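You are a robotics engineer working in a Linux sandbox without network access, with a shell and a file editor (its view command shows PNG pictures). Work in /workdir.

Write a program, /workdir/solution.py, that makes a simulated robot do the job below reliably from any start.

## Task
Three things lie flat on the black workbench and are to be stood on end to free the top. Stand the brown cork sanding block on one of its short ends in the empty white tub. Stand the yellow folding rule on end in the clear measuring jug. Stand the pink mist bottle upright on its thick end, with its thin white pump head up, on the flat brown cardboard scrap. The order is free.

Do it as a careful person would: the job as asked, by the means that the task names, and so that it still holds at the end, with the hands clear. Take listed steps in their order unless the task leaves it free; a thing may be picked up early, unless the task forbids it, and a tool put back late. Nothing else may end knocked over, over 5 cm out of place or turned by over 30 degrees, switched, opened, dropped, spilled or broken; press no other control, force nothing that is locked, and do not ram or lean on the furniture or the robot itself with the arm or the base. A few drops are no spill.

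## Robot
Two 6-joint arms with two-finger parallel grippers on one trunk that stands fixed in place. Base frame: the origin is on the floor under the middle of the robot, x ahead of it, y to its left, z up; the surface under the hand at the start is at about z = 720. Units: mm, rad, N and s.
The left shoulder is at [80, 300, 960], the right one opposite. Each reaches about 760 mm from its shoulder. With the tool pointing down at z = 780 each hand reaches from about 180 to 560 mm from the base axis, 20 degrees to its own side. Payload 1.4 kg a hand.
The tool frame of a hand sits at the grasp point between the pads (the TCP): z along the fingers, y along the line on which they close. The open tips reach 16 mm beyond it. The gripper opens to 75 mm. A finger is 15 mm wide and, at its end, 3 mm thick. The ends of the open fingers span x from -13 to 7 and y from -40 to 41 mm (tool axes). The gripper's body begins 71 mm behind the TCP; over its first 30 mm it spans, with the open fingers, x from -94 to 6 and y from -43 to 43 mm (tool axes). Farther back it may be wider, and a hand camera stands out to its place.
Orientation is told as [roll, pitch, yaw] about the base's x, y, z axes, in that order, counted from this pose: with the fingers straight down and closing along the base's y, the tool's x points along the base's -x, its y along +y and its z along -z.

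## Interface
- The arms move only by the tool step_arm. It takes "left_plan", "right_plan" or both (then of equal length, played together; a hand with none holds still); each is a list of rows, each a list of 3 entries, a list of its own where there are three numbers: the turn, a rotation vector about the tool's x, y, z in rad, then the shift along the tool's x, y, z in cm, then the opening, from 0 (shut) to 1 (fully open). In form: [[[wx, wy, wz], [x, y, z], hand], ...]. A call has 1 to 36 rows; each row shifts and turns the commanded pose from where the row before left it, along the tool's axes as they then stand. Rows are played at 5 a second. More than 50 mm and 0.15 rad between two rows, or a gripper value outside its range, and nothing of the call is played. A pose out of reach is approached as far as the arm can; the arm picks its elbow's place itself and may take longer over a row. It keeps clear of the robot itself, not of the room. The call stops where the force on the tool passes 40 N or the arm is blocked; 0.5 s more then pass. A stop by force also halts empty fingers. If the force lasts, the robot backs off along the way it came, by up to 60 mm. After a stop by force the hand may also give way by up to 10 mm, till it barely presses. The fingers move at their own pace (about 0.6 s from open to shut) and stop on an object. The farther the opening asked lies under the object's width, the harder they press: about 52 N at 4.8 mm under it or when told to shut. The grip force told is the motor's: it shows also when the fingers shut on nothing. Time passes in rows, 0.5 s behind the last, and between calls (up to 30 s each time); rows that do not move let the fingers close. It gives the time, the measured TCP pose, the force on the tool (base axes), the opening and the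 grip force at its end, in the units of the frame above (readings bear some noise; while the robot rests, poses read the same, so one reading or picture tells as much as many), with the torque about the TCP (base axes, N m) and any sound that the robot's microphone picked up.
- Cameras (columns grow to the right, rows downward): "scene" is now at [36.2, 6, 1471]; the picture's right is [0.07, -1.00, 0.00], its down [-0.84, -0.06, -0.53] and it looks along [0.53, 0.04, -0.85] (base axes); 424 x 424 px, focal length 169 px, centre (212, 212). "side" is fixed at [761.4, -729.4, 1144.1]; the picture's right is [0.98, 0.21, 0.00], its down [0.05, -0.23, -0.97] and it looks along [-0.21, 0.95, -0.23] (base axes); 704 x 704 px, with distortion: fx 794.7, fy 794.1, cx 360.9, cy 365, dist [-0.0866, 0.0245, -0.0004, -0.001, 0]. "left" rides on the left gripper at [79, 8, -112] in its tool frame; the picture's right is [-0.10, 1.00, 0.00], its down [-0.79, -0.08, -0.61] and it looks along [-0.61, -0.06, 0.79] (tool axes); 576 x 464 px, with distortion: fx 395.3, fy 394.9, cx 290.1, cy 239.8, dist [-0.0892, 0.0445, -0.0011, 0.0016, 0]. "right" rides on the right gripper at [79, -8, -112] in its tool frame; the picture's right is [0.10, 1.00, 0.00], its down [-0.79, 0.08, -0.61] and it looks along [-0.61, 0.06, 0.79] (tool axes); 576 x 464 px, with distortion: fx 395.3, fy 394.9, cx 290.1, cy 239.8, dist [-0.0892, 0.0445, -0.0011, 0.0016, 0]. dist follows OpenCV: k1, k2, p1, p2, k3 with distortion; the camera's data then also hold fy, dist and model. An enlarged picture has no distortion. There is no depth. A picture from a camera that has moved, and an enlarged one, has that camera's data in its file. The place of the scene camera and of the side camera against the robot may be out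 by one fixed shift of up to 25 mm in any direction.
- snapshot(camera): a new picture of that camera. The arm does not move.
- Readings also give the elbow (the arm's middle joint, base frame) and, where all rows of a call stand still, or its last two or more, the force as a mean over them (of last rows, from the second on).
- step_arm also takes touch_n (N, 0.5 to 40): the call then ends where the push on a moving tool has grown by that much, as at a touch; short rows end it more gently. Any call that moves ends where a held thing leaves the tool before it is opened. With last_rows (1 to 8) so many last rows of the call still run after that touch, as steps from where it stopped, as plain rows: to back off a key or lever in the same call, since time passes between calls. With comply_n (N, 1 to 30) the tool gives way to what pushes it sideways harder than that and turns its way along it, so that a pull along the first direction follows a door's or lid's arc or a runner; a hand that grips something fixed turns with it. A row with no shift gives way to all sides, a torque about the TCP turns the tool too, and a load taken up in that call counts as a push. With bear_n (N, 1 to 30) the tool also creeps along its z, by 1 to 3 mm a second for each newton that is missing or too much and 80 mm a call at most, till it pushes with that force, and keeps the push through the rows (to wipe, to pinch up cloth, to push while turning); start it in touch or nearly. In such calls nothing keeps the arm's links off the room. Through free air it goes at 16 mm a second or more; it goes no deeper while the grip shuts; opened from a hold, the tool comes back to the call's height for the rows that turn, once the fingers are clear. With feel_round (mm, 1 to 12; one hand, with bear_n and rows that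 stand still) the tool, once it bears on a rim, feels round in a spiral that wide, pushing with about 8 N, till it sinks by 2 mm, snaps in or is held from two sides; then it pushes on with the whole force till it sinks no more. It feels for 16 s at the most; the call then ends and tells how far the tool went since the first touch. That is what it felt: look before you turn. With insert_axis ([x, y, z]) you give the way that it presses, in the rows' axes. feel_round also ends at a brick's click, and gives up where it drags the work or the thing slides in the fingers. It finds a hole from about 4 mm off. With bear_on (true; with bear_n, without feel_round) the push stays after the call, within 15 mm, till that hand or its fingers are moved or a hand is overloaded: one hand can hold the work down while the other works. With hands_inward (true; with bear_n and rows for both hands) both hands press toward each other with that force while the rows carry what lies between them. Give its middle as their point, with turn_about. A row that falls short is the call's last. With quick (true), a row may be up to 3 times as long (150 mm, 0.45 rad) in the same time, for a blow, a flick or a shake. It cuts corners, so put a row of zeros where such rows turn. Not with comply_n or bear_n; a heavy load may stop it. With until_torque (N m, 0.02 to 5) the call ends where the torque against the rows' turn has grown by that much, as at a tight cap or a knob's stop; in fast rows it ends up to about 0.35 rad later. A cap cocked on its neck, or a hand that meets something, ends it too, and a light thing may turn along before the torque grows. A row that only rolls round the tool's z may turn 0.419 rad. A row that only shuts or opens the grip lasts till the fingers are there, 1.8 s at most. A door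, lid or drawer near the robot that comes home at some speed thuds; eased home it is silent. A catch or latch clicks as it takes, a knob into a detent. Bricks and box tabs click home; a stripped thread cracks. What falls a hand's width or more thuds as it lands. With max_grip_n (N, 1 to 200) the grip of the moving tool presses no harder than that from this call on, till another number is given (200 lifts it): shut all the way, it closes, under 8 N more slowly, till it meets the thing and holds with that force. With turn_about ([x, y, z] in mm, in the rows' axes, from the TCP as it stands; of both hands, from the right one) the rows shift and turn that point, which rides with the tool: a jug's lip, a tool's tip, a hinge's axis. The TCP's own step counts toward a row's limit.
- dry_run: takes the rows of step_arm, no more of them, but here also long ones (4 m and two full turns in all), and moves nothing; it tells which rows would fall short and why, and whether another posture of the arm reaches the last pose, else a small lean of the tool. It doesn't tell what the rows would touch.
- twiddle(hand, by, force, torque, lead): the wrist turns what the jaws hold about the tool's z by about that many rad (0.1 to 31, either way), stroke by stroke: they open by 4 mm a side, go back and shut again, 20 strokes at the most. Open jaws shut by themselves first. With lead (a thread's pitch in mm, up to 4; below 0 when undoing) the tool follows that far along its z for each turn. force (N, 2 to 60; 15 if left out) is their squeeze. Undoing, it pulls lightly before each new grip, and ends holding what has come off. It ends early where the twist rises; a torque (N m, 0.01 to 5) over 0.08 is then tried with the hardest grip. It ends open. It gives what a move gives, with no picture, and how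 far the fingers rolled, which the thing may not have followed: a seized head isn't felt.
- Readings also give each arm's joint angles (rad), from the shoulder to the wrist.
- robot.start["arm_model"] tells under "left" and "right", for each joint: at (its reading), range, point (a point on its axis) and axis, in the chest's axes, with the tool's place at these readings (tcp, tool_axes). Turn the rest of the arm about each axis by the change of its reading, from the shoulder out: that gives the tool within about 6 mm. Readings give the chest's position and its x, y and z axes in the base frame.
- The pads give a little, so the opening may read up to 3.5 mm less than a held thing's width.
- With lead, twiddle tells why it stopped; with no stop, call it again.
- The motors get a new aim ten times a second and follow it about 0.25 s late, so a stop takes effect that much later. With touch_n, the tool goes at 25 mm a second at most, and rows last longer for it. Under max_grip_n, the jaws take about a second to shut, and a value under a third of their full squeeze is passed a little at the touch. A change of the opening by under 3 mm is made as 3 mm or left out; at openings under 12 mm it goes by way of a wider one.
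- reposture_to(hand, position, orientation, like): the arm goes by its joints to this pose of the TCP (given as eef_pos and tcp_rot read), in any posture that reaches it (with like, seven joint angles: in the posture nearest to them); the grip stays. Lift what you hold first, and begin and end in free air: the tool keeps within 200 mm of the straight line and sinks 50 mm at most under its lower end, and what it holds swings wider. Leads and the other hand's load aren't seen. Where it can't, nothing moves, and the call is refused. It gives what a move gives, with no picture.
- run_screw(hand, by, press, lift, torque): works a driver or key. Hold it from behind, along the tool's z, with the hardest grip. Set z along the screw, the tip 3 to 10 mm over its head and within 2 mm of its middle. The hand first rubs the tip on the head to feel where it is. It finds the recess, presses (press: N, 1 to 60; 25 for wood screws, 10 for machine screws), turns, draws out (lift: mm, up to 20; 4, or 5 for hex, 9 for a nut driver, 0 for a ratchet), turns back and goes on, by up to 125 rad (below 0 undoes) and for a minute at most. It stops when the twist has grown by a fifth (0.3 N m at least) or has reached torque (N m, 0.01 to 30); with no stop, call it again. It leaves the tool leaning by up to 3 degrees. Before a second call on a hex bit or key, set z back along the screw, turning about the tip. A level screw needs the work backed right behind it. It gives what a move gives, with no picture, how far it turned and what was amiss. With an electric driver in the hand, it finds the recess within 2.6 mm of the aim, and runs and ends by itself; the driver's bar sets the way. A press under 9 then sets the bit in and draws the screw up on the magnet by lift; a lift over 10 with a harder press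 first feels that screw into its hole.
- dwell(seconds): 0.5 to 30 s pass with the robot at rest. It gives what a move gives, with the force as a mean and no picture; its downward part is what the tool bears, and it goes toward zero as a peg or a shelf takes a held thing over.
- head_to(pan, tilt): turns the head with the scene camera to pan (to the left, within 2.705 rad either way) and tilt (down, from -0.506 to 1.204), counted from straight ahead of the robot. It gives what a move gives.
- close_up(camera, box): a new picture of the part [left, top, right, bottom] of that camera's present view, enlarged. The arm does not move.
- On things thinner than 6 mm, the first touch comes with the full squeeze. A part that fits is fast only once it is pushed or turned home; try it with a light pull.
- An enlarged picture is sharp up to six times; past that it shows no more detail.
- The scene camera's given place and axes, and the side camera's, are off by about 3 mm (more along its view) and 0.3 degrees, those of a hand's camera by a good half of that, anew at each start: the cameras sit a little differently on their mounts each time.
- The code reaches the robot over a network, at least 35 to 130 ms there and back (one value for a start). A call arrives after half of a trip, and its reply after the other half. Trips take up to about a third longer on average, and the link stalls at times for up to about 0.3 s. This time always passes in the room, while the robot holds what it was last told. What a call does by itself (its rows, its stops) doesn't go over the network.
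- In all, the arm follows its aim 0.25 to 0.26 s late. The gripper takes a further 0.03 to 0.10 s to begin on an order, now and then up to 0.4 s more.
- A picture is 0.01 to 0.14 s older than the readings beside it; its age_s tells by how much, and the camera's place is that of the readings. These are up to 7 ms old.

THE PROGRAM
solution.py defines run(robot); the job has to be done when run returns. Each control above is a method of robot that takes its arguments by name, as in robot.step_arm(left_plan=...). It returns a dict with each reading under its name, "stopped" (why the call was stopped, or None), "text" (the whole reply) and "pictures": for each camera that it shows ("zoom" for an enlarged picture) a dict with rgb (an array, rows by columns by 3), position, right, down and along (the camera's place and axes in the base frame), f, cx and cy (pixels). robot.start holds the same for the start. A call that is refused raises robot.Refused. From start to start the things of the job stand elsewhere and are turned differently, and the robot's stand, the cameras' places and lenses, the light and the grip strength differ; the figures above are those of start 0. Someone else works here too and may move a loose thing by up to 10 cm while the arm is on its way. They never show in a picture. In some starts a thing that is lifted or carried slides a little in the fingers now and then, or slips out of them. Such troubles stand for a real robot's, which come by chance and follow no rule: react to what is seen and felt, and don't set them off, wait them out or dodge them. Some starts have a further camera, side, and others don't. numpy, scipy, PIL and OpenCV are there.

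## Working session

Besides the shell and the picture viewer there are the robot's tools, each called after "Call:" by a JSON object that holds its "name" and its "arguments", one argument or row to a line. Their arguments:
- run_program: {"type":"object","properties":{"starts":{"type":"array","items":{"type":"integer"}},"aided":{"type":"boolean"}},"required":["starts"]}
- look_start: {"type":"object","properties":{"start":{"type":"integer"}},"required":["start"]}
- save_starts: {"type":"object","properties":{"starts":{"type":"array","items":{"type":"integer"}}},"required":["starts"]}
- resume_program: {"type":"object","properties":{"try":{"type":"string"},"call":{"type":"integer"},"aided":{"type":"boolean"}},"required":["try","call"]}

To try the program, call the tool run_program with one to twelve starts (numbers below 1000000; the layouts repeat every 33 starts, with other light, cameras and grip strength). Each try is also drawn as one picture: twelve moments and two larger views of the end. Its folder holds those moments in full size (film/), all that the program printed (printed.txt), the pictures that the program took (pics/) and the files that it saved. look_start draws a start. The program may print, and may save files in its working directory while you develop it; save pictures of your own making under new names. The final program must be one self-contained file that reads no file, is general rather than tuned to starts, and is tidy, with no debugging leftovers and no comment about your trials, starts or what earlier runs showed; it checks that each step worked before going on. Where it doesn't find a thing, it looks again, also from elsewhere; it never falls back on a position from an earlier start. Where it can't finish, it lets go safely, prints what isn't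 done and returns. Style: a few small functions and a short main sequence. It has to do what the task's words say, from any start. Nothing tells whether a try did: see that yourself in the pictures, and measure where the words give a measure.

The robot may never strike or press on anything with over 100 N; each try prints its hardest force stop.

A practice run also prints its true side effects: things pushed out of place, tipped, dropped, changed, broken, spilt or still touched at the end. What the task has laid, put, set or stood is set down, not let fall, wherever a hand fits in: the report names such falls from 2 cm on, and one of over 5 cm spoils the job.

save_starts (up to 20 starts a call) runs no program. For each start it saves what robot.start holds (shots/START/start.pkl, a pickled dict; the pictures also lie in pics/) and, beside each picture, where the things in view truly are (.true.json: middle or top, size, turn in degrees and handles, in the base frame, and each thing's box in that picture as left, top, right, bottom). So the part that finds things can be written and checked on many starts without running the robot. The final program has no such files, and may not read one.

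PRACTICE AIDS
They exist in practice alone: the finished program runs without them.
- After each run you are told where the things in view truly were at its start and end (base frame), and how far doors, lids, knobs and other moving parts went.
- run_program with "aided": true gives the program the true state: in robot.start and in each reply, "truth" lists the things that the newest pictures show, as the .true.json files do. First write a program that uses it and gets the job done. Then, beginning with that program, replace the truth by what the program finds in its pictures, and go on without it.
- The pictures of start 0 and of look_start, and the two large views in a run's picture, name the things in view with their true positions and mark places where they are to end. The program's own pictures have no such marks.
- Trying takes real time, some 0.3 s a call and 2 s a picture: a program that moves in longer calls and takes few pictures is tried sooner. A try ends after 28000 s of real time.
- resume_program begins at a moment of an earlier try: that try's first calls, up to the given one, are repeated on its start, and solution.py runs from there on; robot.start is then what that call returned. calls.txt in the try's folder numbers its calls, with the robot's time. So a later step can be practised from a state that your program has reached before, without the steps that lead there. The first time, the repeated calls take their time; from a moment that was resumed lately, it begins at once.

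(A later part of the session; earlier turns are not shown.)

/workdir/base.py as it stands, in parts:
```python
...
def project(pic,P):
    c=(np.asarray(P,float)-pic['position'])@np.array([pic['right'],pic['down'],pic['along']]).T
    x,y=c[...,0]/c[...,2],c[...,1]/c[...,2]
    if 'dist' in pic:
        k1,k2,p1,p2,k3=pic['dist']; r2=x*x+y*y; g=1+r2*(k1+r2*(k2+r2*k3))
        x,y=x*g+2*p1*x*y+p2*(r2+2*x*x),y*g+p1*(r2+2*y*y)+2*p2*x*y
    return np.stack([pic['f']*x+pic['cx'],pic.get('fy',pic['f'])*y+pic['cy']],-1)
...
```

Call:
{"name": "run_program", "arguments": {
  "starts": [39,50,51,54,62,64,43,52,41,34],
  "aided": true
}}

```text
start 39: the program ran to its end; ended at 43 s after 27 calls; force stops 0; side effects: none; picture: runs/006_start39/film.png
truly, at the start (base frame, mm): sanding block middle [641.0, 99.0, 735.0], turned 90.0 degrees; small tub middle [670.0, -104.0, 770.0], turned -36.0 degrees; folding rule middle [602.0, 367.0, 737.0], turned -66.0 degrees; measuring jug middle [783.0, 133.0, 792.0], turned 4.0 degrees; mist bottle middle [400.0, -54.0, 737.0], turned 0.0 degrees; cardboard scrap middle [476.0, 189.0, 722.0], turned 41.0 degrees; waxing sponge middle [500.0, -340.0, 735.0]; tin of wax middle [505.0, -230.0, 740.0], turned -90.0 degrees; lid middle [495.0, -440.0, 768.0], turned -90.0 degrees; mist button middle [400.0, -136.0, 737.0], slid to -0.0 (shut 0.0, open 5.0); body butter jar middle [495.0, -440.0, 745.0], turned -90.0 degrees; pump head middle [400.0, -68.0, 737.0], turned 0.0 degrees; comb middle [585.0, -340.0, 722.0], turned -85.0 degrees; lid middle [495.0, -550.0, 864.0], turned -90.0 degrees; spray cleaner trigger middle [675.0, -250.0, 900.0], turned to -0.0 degrees (shut 0.0, open 20.0); hair spray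 can middle [495.0, -550.0, 797.0], turned -90.0 degrees
truly, at the end (base frame, mm): sanding block middle [641.0, 99.0, 735.0], turned 90.0 degrees; small tub middle [670.0, -104.0, 770.0], turned -36.0 degrees; folding rule middle [602.0, 367.0, 737.0], turned -66.0 degrees; measuring jug middle [783.0, 133.0, 792.0], turned 4.0 degrees; mist bottle middle [400.0, -54.0, 737.0], turned 0.0 degrees; cardboard scrap middle [476.0, 189.0, 722.0], turned 41.0 degrees; lid middle [495.0, -550.0, 864.0], turned -90.0 degrees; hair spray can middle [495.0, -550.0, 797.0], turned -90.0 degrees; lid middle [495.0, -440.0, 768.0], turned -90.0 degrees; body butter jar middle [495.0, -440.0, 745.0], turned -90.0 degrees; waxing sponge middle [500.0, -340.0, 735.0]; lid middle [585.0, -565.0, 794.0], turned -90.0 degrees; small scrubbing brush middle [495.0, 743.0, 737.0], turned 2.0 degrees; oil dropper bottle middle [585.0, -565.0, 760.0], turned -90.0 degrees; tin of wax middle [505.0, -230.0, 740.0], turned -90.0 degrees
truly, parts that move: mist button slides from 0 (shut) to 5 (open) mm: -0 at the start, -0 to -0 on the way, -0 at the end; spray cleaner trigger turns from 0 (shut) to 20 (open) degrees: -0 at the start, -0 to -0 on the way, -0 at the end; plywood drawer slides from 0 (shut) to 190 (open) mm: 0 at the start, 0 to 0 on the way, 0 at the end

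start 50: the program ran to its end; ended at 42 s after 27 calls; force stops 0; side effects: none; picture: runs/006_start50/film.png
truly, at the start (base frame, mm): sanding block middle [535.0, -26.0, 735.0], turned -17.0 degrees; small tub middle [747.0, -144.0, 770.0], turned 0.0 degrees; folding rule middle [646.0, 103.0, 737.0], turned 93.0 degrees; measuring jug middle [780.0, 47.0, 792.0], turned 129.0 degrees; mist bottle middle [400.0, -104.0, 737.0], turned 0.0 degrees; cardboard scrap middle [486.0, 186.0, 722.0], turned 112.0 degrees; tin of wax middle [505.0, -280.0, 740.0], turned -90.0 degrees; mist button middle [400.0, -186.0, 737.0], slid to -0.0 (shut 0.0, open 5.0); waxing sponge middle [500.0, -390.0, 735.0]; pump head middle [400.0, -118.0, 737.0], turned 0.0 degrees; lid middle [495.0, -490.0, 768.0], turned -90.0 degrees; body butter jar middle [495.0, -490.0, 745.0], turned -90.0 degrees; comb middle [585.0, -390.0, 722.0], turned -85.0 degrees; spray cleaner trigger middle [675.0, -300.0, 900.0], turned to -0.0 degrees (shut 0.0, open 20.0); spray cleaner middle [680.0, -330.0, 832.0], turned -80.0 degrees; hair spray can middle [495.0, -600.0, 797.0], turned -90.0 degrees
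truly, at the end (base frame, mm): sanding block middle [535.0, -26.0, 735.0], turned -17.0 degrees; small tub middle [747.0, -144.0, 770.0], turned 0.0 degrees; folding rule middle [646.0, 103.0, 737.0], turned 93.0 degrees; measuring jug middle [780.0, 47.0, 792.0], turned 129.0 degrees; mist bottle middle [400.0, -104.0, 737.0], turned 0.0 degrees; cardboard scrap middle [486.0, 186.0, 722.0], turned 112.0 degrees; lid middle [495.0, -600.0, 864.0], turned -90.0 degrees; lid middle [495.0, -490.0, 768.0], turned -90.0 degrees; hair spray can middle [495.0, -600.0, 797.0], turned -90.0 degrees; body butter jar middle [495.0, -490.0, 745.0], turned -90.0 degrees; waxing sponge middle [500.0, -390.0, 735.0]; small scrubbing brush middle [495.0, 693.0, 737.0], turned 2.0 degrees; lid middle [585.0, -615.0, 794.0], turned -90.0 degrees; tin of wax middle [505.0, -280.0, 740.0], turned -90.0 degrees; mist button middle [400.0, -186.0, 737.0], slid to -0.0 (shut 0.0, open 5.0); oil dropper bottle middle [585.0, -615.0, 760.0], turned -90.0 degrees
truly, parts that move: mist button slides from 0 (shut) to 5 (open) mm: -0 at the start, -0 to -0 on the way, -0 at the end; spray cleaner trigger turns from 0 (shut) to 20 (open) degrees: -0 at the start, -0 to -0 on the way, -0 at the end

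start 51: the program ran to its end; ended at 43 s after 27 calls; force stops 0; side effects: none; picture: runs/006_start51/film.png
truly, at the start (base frame, mm): sanding block middle [569.0, -152.0, 735.0], turned -167.0 degrees; small tub middle [742.0, -147.0, 770.0], turned 46.0 degrees; folding rule middle [677.0, 326.0, 737.0], turned 112.0 degrees; measuring jug middle [669.0, 47.0, 792.0], turned -170.0 degrees; mist bottle middle [400.0, -104.0, 737.0], turned 0.0 degrees; cardboard scrap middle [431.0, 82.0, 722.0], turned -52.0 degrees; tin of wax middle [505.0, -280.0, 740.0], turned -90.0 degrees; mist button middle [400.0, -186.0, 737.0], slid to -0.0 (shut 0.0, open 5.0); waxing sponge middle [500.0, -390.0, 735.0]; pump head middle [400.0, -118.0, 737.0], turned 0.0 degrees; lid middle [495.0, -490.0, 768.0], turned -90.0 degrees; body butter jar middle [495.0, -490.0, 745.0], turned -90.0 degrees; comb middle [585.0, -390.0, 722.0], turned -85.0 degrees; spray cleaner trigger middle [675.0, -300.0, 900.0], turned to -0.0 degrees (shut 0.0, open 20.0); spray cleaner middle [680.0, -330.0, 832.0], turned -80.0 degrees; lid middle [495.0, -600.0, 864.0], turned -90.0 degrees
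truly, at the end (base frame, mm): sanding block middle [569.0, -152.0, 735.0], turned -167.0 degrees; small tub middle [742.0, -147.0, 770.0], turned 46.0 degrees; folding rule middle [677.0, 326.0, 737.0], turned 112.0 degrees; measuring jug middle [669.0, 47.0, 792.0], turned -170.0 degrees; mist bottle middle [400.0, -104.0, 737.0], turned 0.0 degrees; cardboard scrap middle [431.0, 82.0, 722.0], turned -52.0 degrees; lid middle [495.0, -600.0, 864.0], turned -90.0 degrees; lid middle [495.0, -490.0, 768.0], turned -90.0 degrees; hair spray can middle [495.0, -600.0, 797.0], turned -90.0 degrees; body butter jar middle [495.0, -490.0, 745.0], turned -90.0 degrees; waxing sponge middle [500.0, -390.0, 735.0]; small scrubbing brush middle [495.0, 693.0, 737.0], turned 2.0 degrees; lid middle [585.0, -615.0, 794.0], turned -90.0 degrees; tin of wax middle [505.0, -280.0, 740.0], turned -90.0 degrees; mist button middle [400.0, -186.0, 737.0], slid to -0.0 (shut 0.0, open 5.0); oil dropper bottle middle [585.0, -615.0, 760.0], turned -90.0 degrees
truly, parts that move: mist button slides from 0 (shut) to 5 (open) mm: -0 at the start, -0 to -0 on the way, -0 at the end; spray cleaner trigger turns from 0 (shut) to 20 (open) degrees: -0 at the start, -0 to -0 on the way, -0 at the end; plywood drawer slides from 0 (shut) to 190 (open) mm: 0 at the start, 0 to 0 on the way, 0 at the end

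start 54: the program ran to its end; ended at 46 s after 27 calls; force stops 0; side effects: none; picture: runs/006_start54/film.png
truly, at the start (base frame, mm): sanding block middle [586.0, 30.0, 735.0], turned -96.0 degrees; small tub middle [573.0, -103.0, 770.0], turned -6.0 degrees; folding rule middle [651.0, 310.0, 737.0], turned -105.0 degrees; measuring jug middle [720.0, 80.0, 792.0], turned 73.0 degrees; mist bottle middle [400.0, -54.0, 737.0], turned 0.0 degrees; cardboard scrap middle [483.0, 240.0, 722.0], turned 131.0 degrees; waxing sponge middle [500.0, -340.0, 735.0]; tin of wax middle [505.0, -230.0, 740.0], turned -90.0 degrees; lid middle [495.0, -440.0, 768.0], turned -90.0 degrees; mist button middle [400.0, -136.0, 737.0], slid to -0.0 (shut 0.0, open 5.0); body butter jar middle [495.0, -440.0, 745.0], turned -90.0 degrees; pump head middle [400.0, -68.0, 737.0], turned 0.0 degrees; comb middle [585.0, -340.0, 722.0], turned -85.0 degrees; lid middle [495.0, -550.0, 864.0], turned -90.0 degrees; spray cleaner trigger middle [675.0, -250.0, 900.0], turned to -0.0 degrees (shut 0.0, open 20.0); hair spray can middle [495.0, -550.0, 797.0], turned -90.0 degrees
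truly, at the end (base frame, mm): sanding block middle [586.0, 30.0, 735.0], turned -96.0 degrees; small tub middle [573.0, -103.0, 770.0], turned -6.0 degrees; folding rule middle [651.0, 310.0, 737.0], turned -105.0 degrees; measuring jug middle [720.0, 80.0, 792.0], turned 73.0 degrees; mist bottle middle [400.0, -54.0, 737.0], turned 0.0 degrees; cardboard scrap middle [483.0, 240.0, 722.0], turned 131.0 degrees; lid middle [495.0, -550.0, 864.0], turned -90.0 degrees; hair spray can middle [495.0, -550.0, 797.0], turned -90.0 degrees; lid middle [495.0, -440.0, 768.0], turned -90.0 degrees; body butter jar middle [495.0, -440.0, 745.0], turned -90.0 degrees; waxing sponge middle [500.0, -340.0, 735.0]; small scrubbing brush middle [495.0, 743.0, 737.0], turned 2.0 degrees; oil dropper bottle middle [585.0, -565.0, 760.0], turned -90.0 degrees; tin of wax middle [505.0, -230.0, 740.0], turned -90.0 degrees
truly, parts that move: mist button slides from 0 (shut) to 5 (open) mm: -0 at the start, -0 to -0 on the way, -0 at the end; spray cleaner trigger turns from 0 (shut) to 20 (open) degrees: -0 at the start, -0 to -0 on the way, -0 at the end

start 62: the program ran to its end; ended at 41 s after 27 calls; force stops 0; side effects: none; picture: runs/006_start62/film.png
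truly, at the start (base frame, mm): sanding block middle [586.0, 186.0, 735.0], turned 55.0 degrees; small tub middle [655.0, -102.0, 770.0], turned 98.0 degrees; folding rule middle [597.0, 447.0, 737.0], turned 96.0 degrees; measuring jug middle [744.0, 82.0, 792.0], turned -99.0 degrees; mist bottle middle [350.0, -4.0, 737.0], turned 0.0 degrees; cardboard scrap middle [451.0, 143.0, 722.0], turned -100.0 degrees; lid middle [445.0, -390.0, 768.0], turned -90.0 degrees; waxing sponge middle [450.0, -290.0, 735.0]; body butter jar middle [445.0, -390.0, 745.0], turned -90.0 degrees; tin of wax middle [455.0, -180.0, 740.0], turned -90.0 degrees; lid middle [445.0, -500.0, 864.0], turned -90.0 degrees; comb middle [535.0, -290.0, 722.0], turned -85.0 degrees; hair spray can middle [445.0, -500.0, 797.0], turned -90.0 degrees; spray cleaner trigger middle [625.0, -200.0, 900.0], turned to -0.0 degrees (shut 0.0, open 20.0); spray cleaner middle [630.0, -230.0, 832.0], turned -80.0 degrees; mist button middle [350.0, -86.0, 737.0], slid to -0.0 (shut 0.0, open 5.0)
truly, at the end (base frame, mm): sanding block middle [586.0, 186.0, 735.0], turned 55.0 degrees; small tub middle [655.0, -102.0, 770.0], turned 98.0 degrees; folding rule middle [597.0, 447.0, 737.0], turned 96.0 degrees; measuring jug middle [744.0, 82.0, 792.0], turned -99.0 degrees; mist bottle middle [350.0, -4.0, 737.0], turned 0.0 degrees; cardboard scrap middle [451.0, 143.0, 722.0], turned -100.0 degrees; lid middle [445.0, -500.0, 864.0], turned -90.0 degrees; hair spray can middle [445.0, -500.0, 797.0], turned -90.0 degrees; lid middle [445.0, -390.0, 768.0], turned -90.0 degrees; body butter jar middle [445.0, -390.0, 745.0], turned -90.0 degrees; lid middle [535.0, -515.0, 794.0], turned -90.0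 degrees; oil dropper bottle middle [535.0, -515.0, 760.0], turned -90.0 degrees; waxing sponge middle [450.0, -290.0, 735.0]; small scrubbing brush middle [445.0, 793.0, 737.0], turned 2.0 degrees; comb middle [535.0, -290.0, 722.0], turned -85.0 degrees
truly, parts that move: spray cleaner trigger turns from 0 (shut) to 20 (open) degrees: -0 at the start, -0 to -0 on the way, -0 at the end; mist button slides from 0 (shut) to 5 (open) mm: -0 at the start, -0 to -0 on the way, -0 at the end; plywood drawer slides from 0 (shut) to 190 (open) mm: 0 at the start, 0 to 0 on the way, 0 at the end

start 64: the program ran to its end; ended at 42 s after 27 calls; force stops 0; side effects: none; picture: runs/006_start64/film.png
truly, at the start (base frame, mm): sanding block middle [588.0, 158.0, 735.0], turned -101.0 degrees; small tub middle [651.0, -61.0, 770.0], turned 175.0 degrees; folding rule middle [587.0, 446.0, 737.0], turned 169.0 degrees; measuring jug middle [716.0, 158.0, 792.0], turned 83.0 degrees; mist bottle middle [450.0, -4.0, 737.0], turned 0.0 degrees; cardboard scrap middle [531.0, 332.0, 722.0], turned 58.0 degrees; lid middle [545.0, -390.0, 768.0], turned -90.0 degrees; waxing sponge middle [550.0, -290.0, 735.0]; body butter jar middle [545.0, -390.0, 745.0], turned -90.0 degrees; tin of wax middle [555.0, -180.0, 740.0], turned -90.0 degrees; lid middle [545.0, -500.0, 864.0], turned -90.0 degrees; mist button middle [450.0, -86.0, 737.0], slid to -0.0 (shut 0.0, open 5.0); hair spray can middle [545.0, -500.0, 797.0], turned -90.0 degrees; pump head middle [450.0, -18.0, 737.0], turned 0.0 degrees; comb middle [635.0, -290.0, 722.0], turned -85.0 degrees; lid middle [635.0, -515.0, 794.0], turned -90.0 degrees
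truly, at the end (base frame, mm): sanding block middle [588.0, 158.0, 735.0], turned -101.0 degrees; small tub middle [651.0, -61.0, 770.0], turned 175.0 degrees; folding rule middle [587.0, 446.0, 737.0], turned 169.0 degrees; measuring jug middle [716.0, 158.0, 792.0], turned 83.0 degrees; mist bottle middle [450.0, -4.0, 737.0], turned 0.0 degrees; cardboard scrap middle [531.0, 332.0, 722.0], turned 58.0 degrees; lid middle [545.0, -500.0, 864.0], turned -90.0 degrees; hair spray can middle [545.0, -500.0, 797.0], turned -90.0 degrees; lid middle [545.0, -390.0, 768.0], turned -90.0 degrees; body butter jar middle [545.0, -390.0, 745.0], turned -90.0 degrees
truly, parts that move: mist button slides from 0 (shut) to 5 (open) mm: -0 at the start, -0 to -0 on the way, -0 at the end; spray cleaner trigger turns from 0 (shut) to 20 (open) degrees: -0 at the start, -0 to -0 on the way, -0 at the end

start 43: the program ran to its end; ended at 43 s after 25 calls; force stops 0; side effects: none; picture: runs/006_start43/film.png
truly, at the start (base frame, mm): sanding block middle [610.0, 66.0, 735.0], turned -27.0 degrees; small tub middle [684.0, -148.0, 770.0], turned -169.0 degrees; folding rule middle [645.0, 342.0, 737.0], turned 8.0 degrees; measuring jug middle [798.0, 110.0, 792.0], turned -172.0 degrees; mist bottle middle [450.0, -54.0, 737.0], turned 0.0 degrees; cardboard scrap middle [601.0, 229.0, 722.0], turned -37.0 degrees; waxing sponge middle [550.0, -340.0, 735.0]; mist button middle [450.0, -136.0, 737.0], slid to -0.0 (shut 0.0, open 5.0); tin of wax middle [555.0, -230.0, 740.0], turned -90.0 degrees; lid middle [545.0, -440.0, 768.0], turned -90.0 degrees; pump head middle [450.0, -68.0, 737.0], turned 0.0 degrees; body butter jar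 middle [545.0, -440.0, 745.0], turned -90.0 degrees; lid middle [545.0, -550.0, 864.0], turned -90.0 degrees; comb middle [635.0, -340.0, 722.0], turned -85.0 degrees; hair spray can middle [545.0, -550.0, 797.0], turned -90.0 degrees; spray cleaner trigger middle [725.0, -250.0, 900.0], turned to -0.0 degrees (shut 0.0, open 20.0)
truly, at the end (base frame, mm): sanding block middle [610.0, 66.0, 735.0], turned -27.0 degrees; small tub middle [684.0, -148.0, 770.0], turned -169.0 degrees; folding rule middle [645.0, 342.0, 737.0], turned 8.0 degrees; measuring jug middle [798.0, 110.0, 792.0], turned -172.0 degrees; mist bottle middle [450.0, -54.0, 737.0], turned 0.0 degrees; cardboard scrap middle [601.0, 229.0, 722.0], turned -37.0 degrees; lid middle [545.0, -550.0, 864.0], turned -90.0 degrees; hair spray can middle [545.0, -550.0, 797.0], turned -90.0 degrees; lid middle [545.0, -440.0, 768.0], turned -90.0 degrees; body butter jar middle [545.0, -440.0, 745.0], turned -90.0 degrees; waxing sponge middle [550.0, -340.0, 735.0]; small scrubbing brush middle [545.0, 743.0, 737.0], turned 2.0 degrees; lid middle [635.0, -565.0, 794.0], turned -90.0 degrees
truly, parts that move: mist button slides from 0 (shut) to 5 (open) mm: -0 at the start, -0 to -0 on the way, -0 at the end; spray cleaner trigger turns from 0 (shut) to 20 (open) degrees: -0 at the start, -0 to -0 on the way, -0 at the end; plywood drawer slides from 0 (shut) to 190 (open) mm: 0 at the start, 0 to 0 on the way, 0 at the end

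start 52: the program ran to its end; ended at 48 s after 27 calls; force stops 0; side effects: none; picture: runs/006_start52/film.png
truly, at the start (base frame, mm): sanding block middle [501.0, 0.0, 735.0], turned -77.0 degrees; small tub middle [642.0, 2.0, 770.0], turned -78.0 degrees; folding rule middle [592.0, 366.0, 737.0], turned -131.0 degrees; measuring jug middle [808.0, 79.0, 792.0], turned 66.0 degrees; mist bottle middle [400.0, -4.0, 737.0], turned 0.0 degrees; cardboard scrap middle [530.0, 147.0, 722.0], turned -12.0 degrees; lid middle [495.0, -390.0, 768.0], turned -90.0 degrees; waxing sponge middle [500.0, -290.0, 735.0]; body butter jar middle [495.0, -390.0, 745.0], turned -90.0 degrees; lid middle [495.0, -500.0, 864.0], turned -90.0 degrees; tin of wax middle [505.0, -180.0, 740.0], turned -90.0 degrees; hair spray can middle [495.0, -500.0, 797.0], turned -90.0 degrees; comb middle [585.0, -290.0, 722.0], turned -85.0 degrees; mist button middle [400.0, -86.0, 737.0], slid to -0.0 (shut 0.0, open 5.0); spray cleaner trigger middle [675.0, -200.0, 900.0], turned to -0.0 degrees (shut 0.0, open 20.0); lid middle [585.0, -515.0, 794.0], turned -90.0 degrees
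truly, at the end (base frame, mm): sanding block middle [501.0, 0.0, 735.0], turned -77.0 degrees; small tub middle [642.0, 2.0, 770.0], turned -78.0 degrees; folding rule middle [592.0, 366.0, 737.0], turned -131.0 degrees; measuring jug middle [808.0, 79.0, 792.0], turned 66.0 degrees; mist bottle middle [400.0, -4.0, 737.0], turned 0.0 degrees; cardboard scrap middle [530.0, 147.0, 722.0], turned -12.0 degrees; lid middle [495.0, -500.0, 864.0], turned -90.0 degrees; hair spray can middle [495.0, -500.0, 797.0], turned -90.0 degrees; lid middle [495.0, -390.0, 768.0], turned -90.0 degrees; body butter jar middle [495.0, -390.0, 745.0], turned -90.0 degrees; lid middle [585.0, -515.0, 794.0], turned -90.0 degrees; waxing sponge middle [500.0, -290.0, 735.0]; oil dropper bottle middle [585.0, -515.0, 760.0], turned -90.0 degrees; small scrubbing brush middle [495.0, 793.0, 737.0], turned 2.0 degrees
truly, parts that move: mist button slides from 0 (shut) to 5 (open) mm: -0 at the start, -0 to -0 on the way, -0 at the end; spray cleaner trigger turns from 0 (shut) to 20 (open) degrees: -0 at the start, -0 to -0 on the way, -0 at the end; plywood drawer slides from 0 (shut) to 190 (open) mm: 0 at the start, 0 to 0 on the way, 0 at the end

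start 41: the program ran to its end; ended at 37 s after 25 calls; force stops 0; side effects: none; picture: runs/006_start41/film.png
truly, at the start (base frame, mm): sanding block middle [498.0, -113.0, 735.0], turned -154.0 degrees; small tub middle [688.0, -208.0, 770.0], turned 88.0 degrees; folding rule middle [467.0, 266.0, 737.0], turned 14.0 degrees; measuring jug middle [779.0, -20.0, 792.0], turned -66.0 degrees; mist bottle middle [400.0, -104.0, 737.0], turned 0.0 degrees; cardboard scrap middle [487.0, 79.0, 722.0], turned 78.0 degrees; tin of wax middle [505.0, -280.0, 740.0], turned -90.0 degrees; mist button middle [400.0, -186.0, 737.0], slid to -0.0 (shut 0.0, open 5.0); waxing sponge middle [500.0, -390.0, 735.0]; pump head middle [400.0, -118.0, 737.0], turned 0.0 degrees; lid middle [495.0, -490.0, 768.0], turned -90.0 degrees; body butter jar middle [495.0, -490.0, 745.0], turned -90.0 degrees; comb middle [585.0, -390.0, 722.0], turned -85.0 degrees; spray cleaner trigger middle [675.0, -300.0, 900.0], turned to -0.0 degrees (shut 0.0, open 20.0); spray cleaner middle [680.0, -330.0, 832.0], turned -80.0 degrees; lid middle [495.0, -600.0, 864.0], turned -90.0 degrees
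truly, at the end (base frame, mm): sanding block middle [498.0, -113.0, 735.0], turned -154.0 degrees; small tub middle [688.0, -208.0, 770.0], turned 88.0 degrees; folding rule middle [467.0, 266.0, 737.0], turned 14.0 degrees; measuring jug middle [779.0, -20.0, 792.0], turned -66.0 degrees; mist bottle middle [400.0, -104.0, 737.0], turned 0.0 degrees; cardboard scrap middle [487.0, 79.0, 722.0], turned 78.0 degrees; lid middle [495.0, -600.0, 864.0], turned -90.0 degrees; lid middle [495.0, -490.0, 768.0], turned -90.0 degrees; hair spray can middle [495.0, -600.0, 797.0], turned -90.0 degrees; body butter jar middle [495.0, -490.0, 745.0], turned -90.0 degrees; waxing sponge middle [500.0, -390.0, 735.0]; small scrubbing brush middle [495.0, 693.0, 737.0], turned 2.0 degrees; tin of wax middle [505.0, -280.0, 740.0], turned -90.0 degrees; lid middle [585.0, -615.0, 794.0], turned -90.0 degrees; oil dropper bottle middle [585.0, -615.0, 760.0], turned -90.0 degrees; pump head middle [400.0, -118.0, 737.0], turned 0.0 degrees
truly, parts that move: mist button slides from 0 (shut) to 5 (open) mm: -0 at the start, -0 to -0 on the way, -0 at the end; spray cleaner trigger turns from 0 (shut) to 20 (open) degrees: -0 at the start, -0 to -0 on the way, -0 at the end

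start 34: the program ran to its end; ended at 38 s after 27 calls; force stops 0; side effects: none; picture: runs/006_start34/film.png
truly, at the start (base frame, mm): sanding block middle [524.0, 107.0, 735.0], turned 11.0 degrees; small tub middle [463.0, -40.0, 770.0], turned -89.0 degrees; folding rule middle [426.0, 219.0, 737.0], turned -2.0 degrees; measuring jug middle [693.0, 129.0, 792.0], turned 105.0 degrees; mist bottle middle [350.0, -4.0, 737.0], turned 0.0 degrees; cardboard scrap middle [438.0, 368.0, 722.0], turned -174.0 degrees; lid middle [445.0, -390.0, 768.0], turned -90.0 degrees; waxing sponge middle [450.0, -290.0, 735.0]; body butter jar middle [445.0, -390.0, 745.0], turned -90.0 degrees; tin of wax middle [455.0, -180.0, 740.0], turned -90.0 degrees; lid middle [445.0, -500.0, 864.0], turned -90.0 degrees; comb middle [535.0, -290.0, 722.0], turned -85.0 degrees; hair spray can middle [445.0, -500.0, 797.0], turned -90.0 degrees; spray cleaner middle [630.0, -230.0, 832.0], turned -80.0 degrees; mist button middle [350.0, -86.0, 737.0], slid to -0.0 (shut 0.0, open 5.0); lid middle [535.0, -515.0, 794.0], turned -90.0 degrees
truly, at the end (base frame, mm): sanding block middle [524.0, 107.0, 735.0], turned 11.0 degrees; small tub middle [537.0, -41.0, 770.0], turned -87.0 degrees; folding rule middle [426.0, 219.0, 737.0], turned -2.0 degrees; measuring jug middle [693.0, 129.0, 792.0], turned 105.0 degrees; mist bottle middle [350.0, -4.0, 737.0], turned 0.0 degrees; cardboard scrap middle [438.0, 368.0, 722.0], turned -174.0 degrees; lid middle [445.0, -500.0, 864.0], turned -90.0 degrees; hair spray can middle [445.0, -500.0, 797.0], turned -90.0 degrees; lid middle [445.0, -390.0, 768.0], turned -90.0 degrees; body butter jar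 middle [445.0, -390.0, 745.0], turned -90.0 degrees; lid middle [535.0, -515.0, 794.0], turned -90.0 degrees; oil dropper bottle middle [535.0, -515.0, 760.0], turned -90.0 degrees; waxing sponge middle [450.0, -290.0, 735.0]; small scrubbing brush middle [445.0, 793.0, 737.0], turned 2.0 degrees; comb middle [535.0, -290.0, 722.0], turned -85.0 degrees
truly, parts that move: mist button slides from 0 (shut) to 5 (open) mm: -0 at the start, -0 to -0 on the way, -0 at the end
```

```bash
cd /workdir; cat > ds.py <<'E'
from base import *
import glob
RUNS=sorted(glob.glob('runs/00[456]_start*'))
def load(): return [(r.split('start')[1],pickle.load(open(r+'/out.pkl','rb'))) for r in RUNS]
E
python3 - <<'E'
import sys; sys.path.insert(0,'/workdir')
from ds import *
ims=[]
X,Y=np.meshgrid(np.arange(980,200,-2.5),np.arange(700,-480,-2.5),indexing='ij')
P=np.stack([X,Y,720+0*X],-1)
for s,o in load():
    im=np.zeros(X.shape+(3,),np.uint8)
    for pic in o['wide']:
        uv=(project(pic,P)-0.5).astype(np.float32); ok=(uv>0).all(-1)&(uv<422).all(-1)
        im[ok]=cv2.remap(pic['rgb'],uv[...,0],uv[...,1],cv2.INTER_LINEAR)[ok]
    cv2.putText(im,s,(3,300),0,0.6,(255,0,0)); ims.append(im)
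    line=s
    for n,pic in o['near'].items():
        c=np.array(o['truth'][n]['centre'])+[0,0,{'small tub':-20,'measuring jug':-30}.get(n,0)]; u=project(pic,c).astype(int)
        line+=' %s'%np.median(pic['rgb'][u[1]-9:u[1]+9,u[0]-9:u[0]+9].reshape(-1,3),0).astype(int)
    print(line)
ims=ims[1:]
cv2.imwrite('m.png',np.vstack([np.hstack(ims[k:k+3]) for k in range(0,12,3)])[:,:,::-1])
E
```

```text
0 [195 156 117] [238 229 227] [203 179 104] [135 130 132] [239 219 229] [113  96  80]
23 [141 109  78] [162 157 149] [245 225 130] [115 113 112] [230 210 228] [65 55 43]
4 [102  76  51] [150 143 136] [92 79 29] [129 125 125] [235 213 227] [98 84 68]
34 [93 71 46] [132 127 119] [238 229 144] [133 131 128] [228 213 226] [107  94  77]
39 [218 188 148] [134 134 131] [226 212 119] [ 98 101 104] [230 214 236] [49 42 34]
41 [223 175 120] [234 218 204] [198 142  50] [137 120 110] [239 206 212] [74 59 43]
43 [209 182 147] [122 125 127] [233 225 155] [132 139 146] [222 208 234] [88 81 70]
50 [196 157 116] [121 115 113] [209 184  82] [104 101 102] [209 181 201] [38 31 24]
51 [184 146 104] [135 130 124] [226 190  93] [129 127 126] [205 178 195] [39 32 23]
52 [171 144 110] [101 103 104] [226 215 125] [109 114 120] [186 169 196] [45 40 33]
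54 [198 181 141] [126 134 132] [236 247 181] [103 112 116] [218 216 245] [54 51 43]
62 [216 181 139] [139 133 127] [229 211 126] [133 130 131] [242 224 236] [66 56 43]
64 [217 183 147] [126 124 125] [234 212 120] [110 110 115] [213 189 213] [25 21 15]
```

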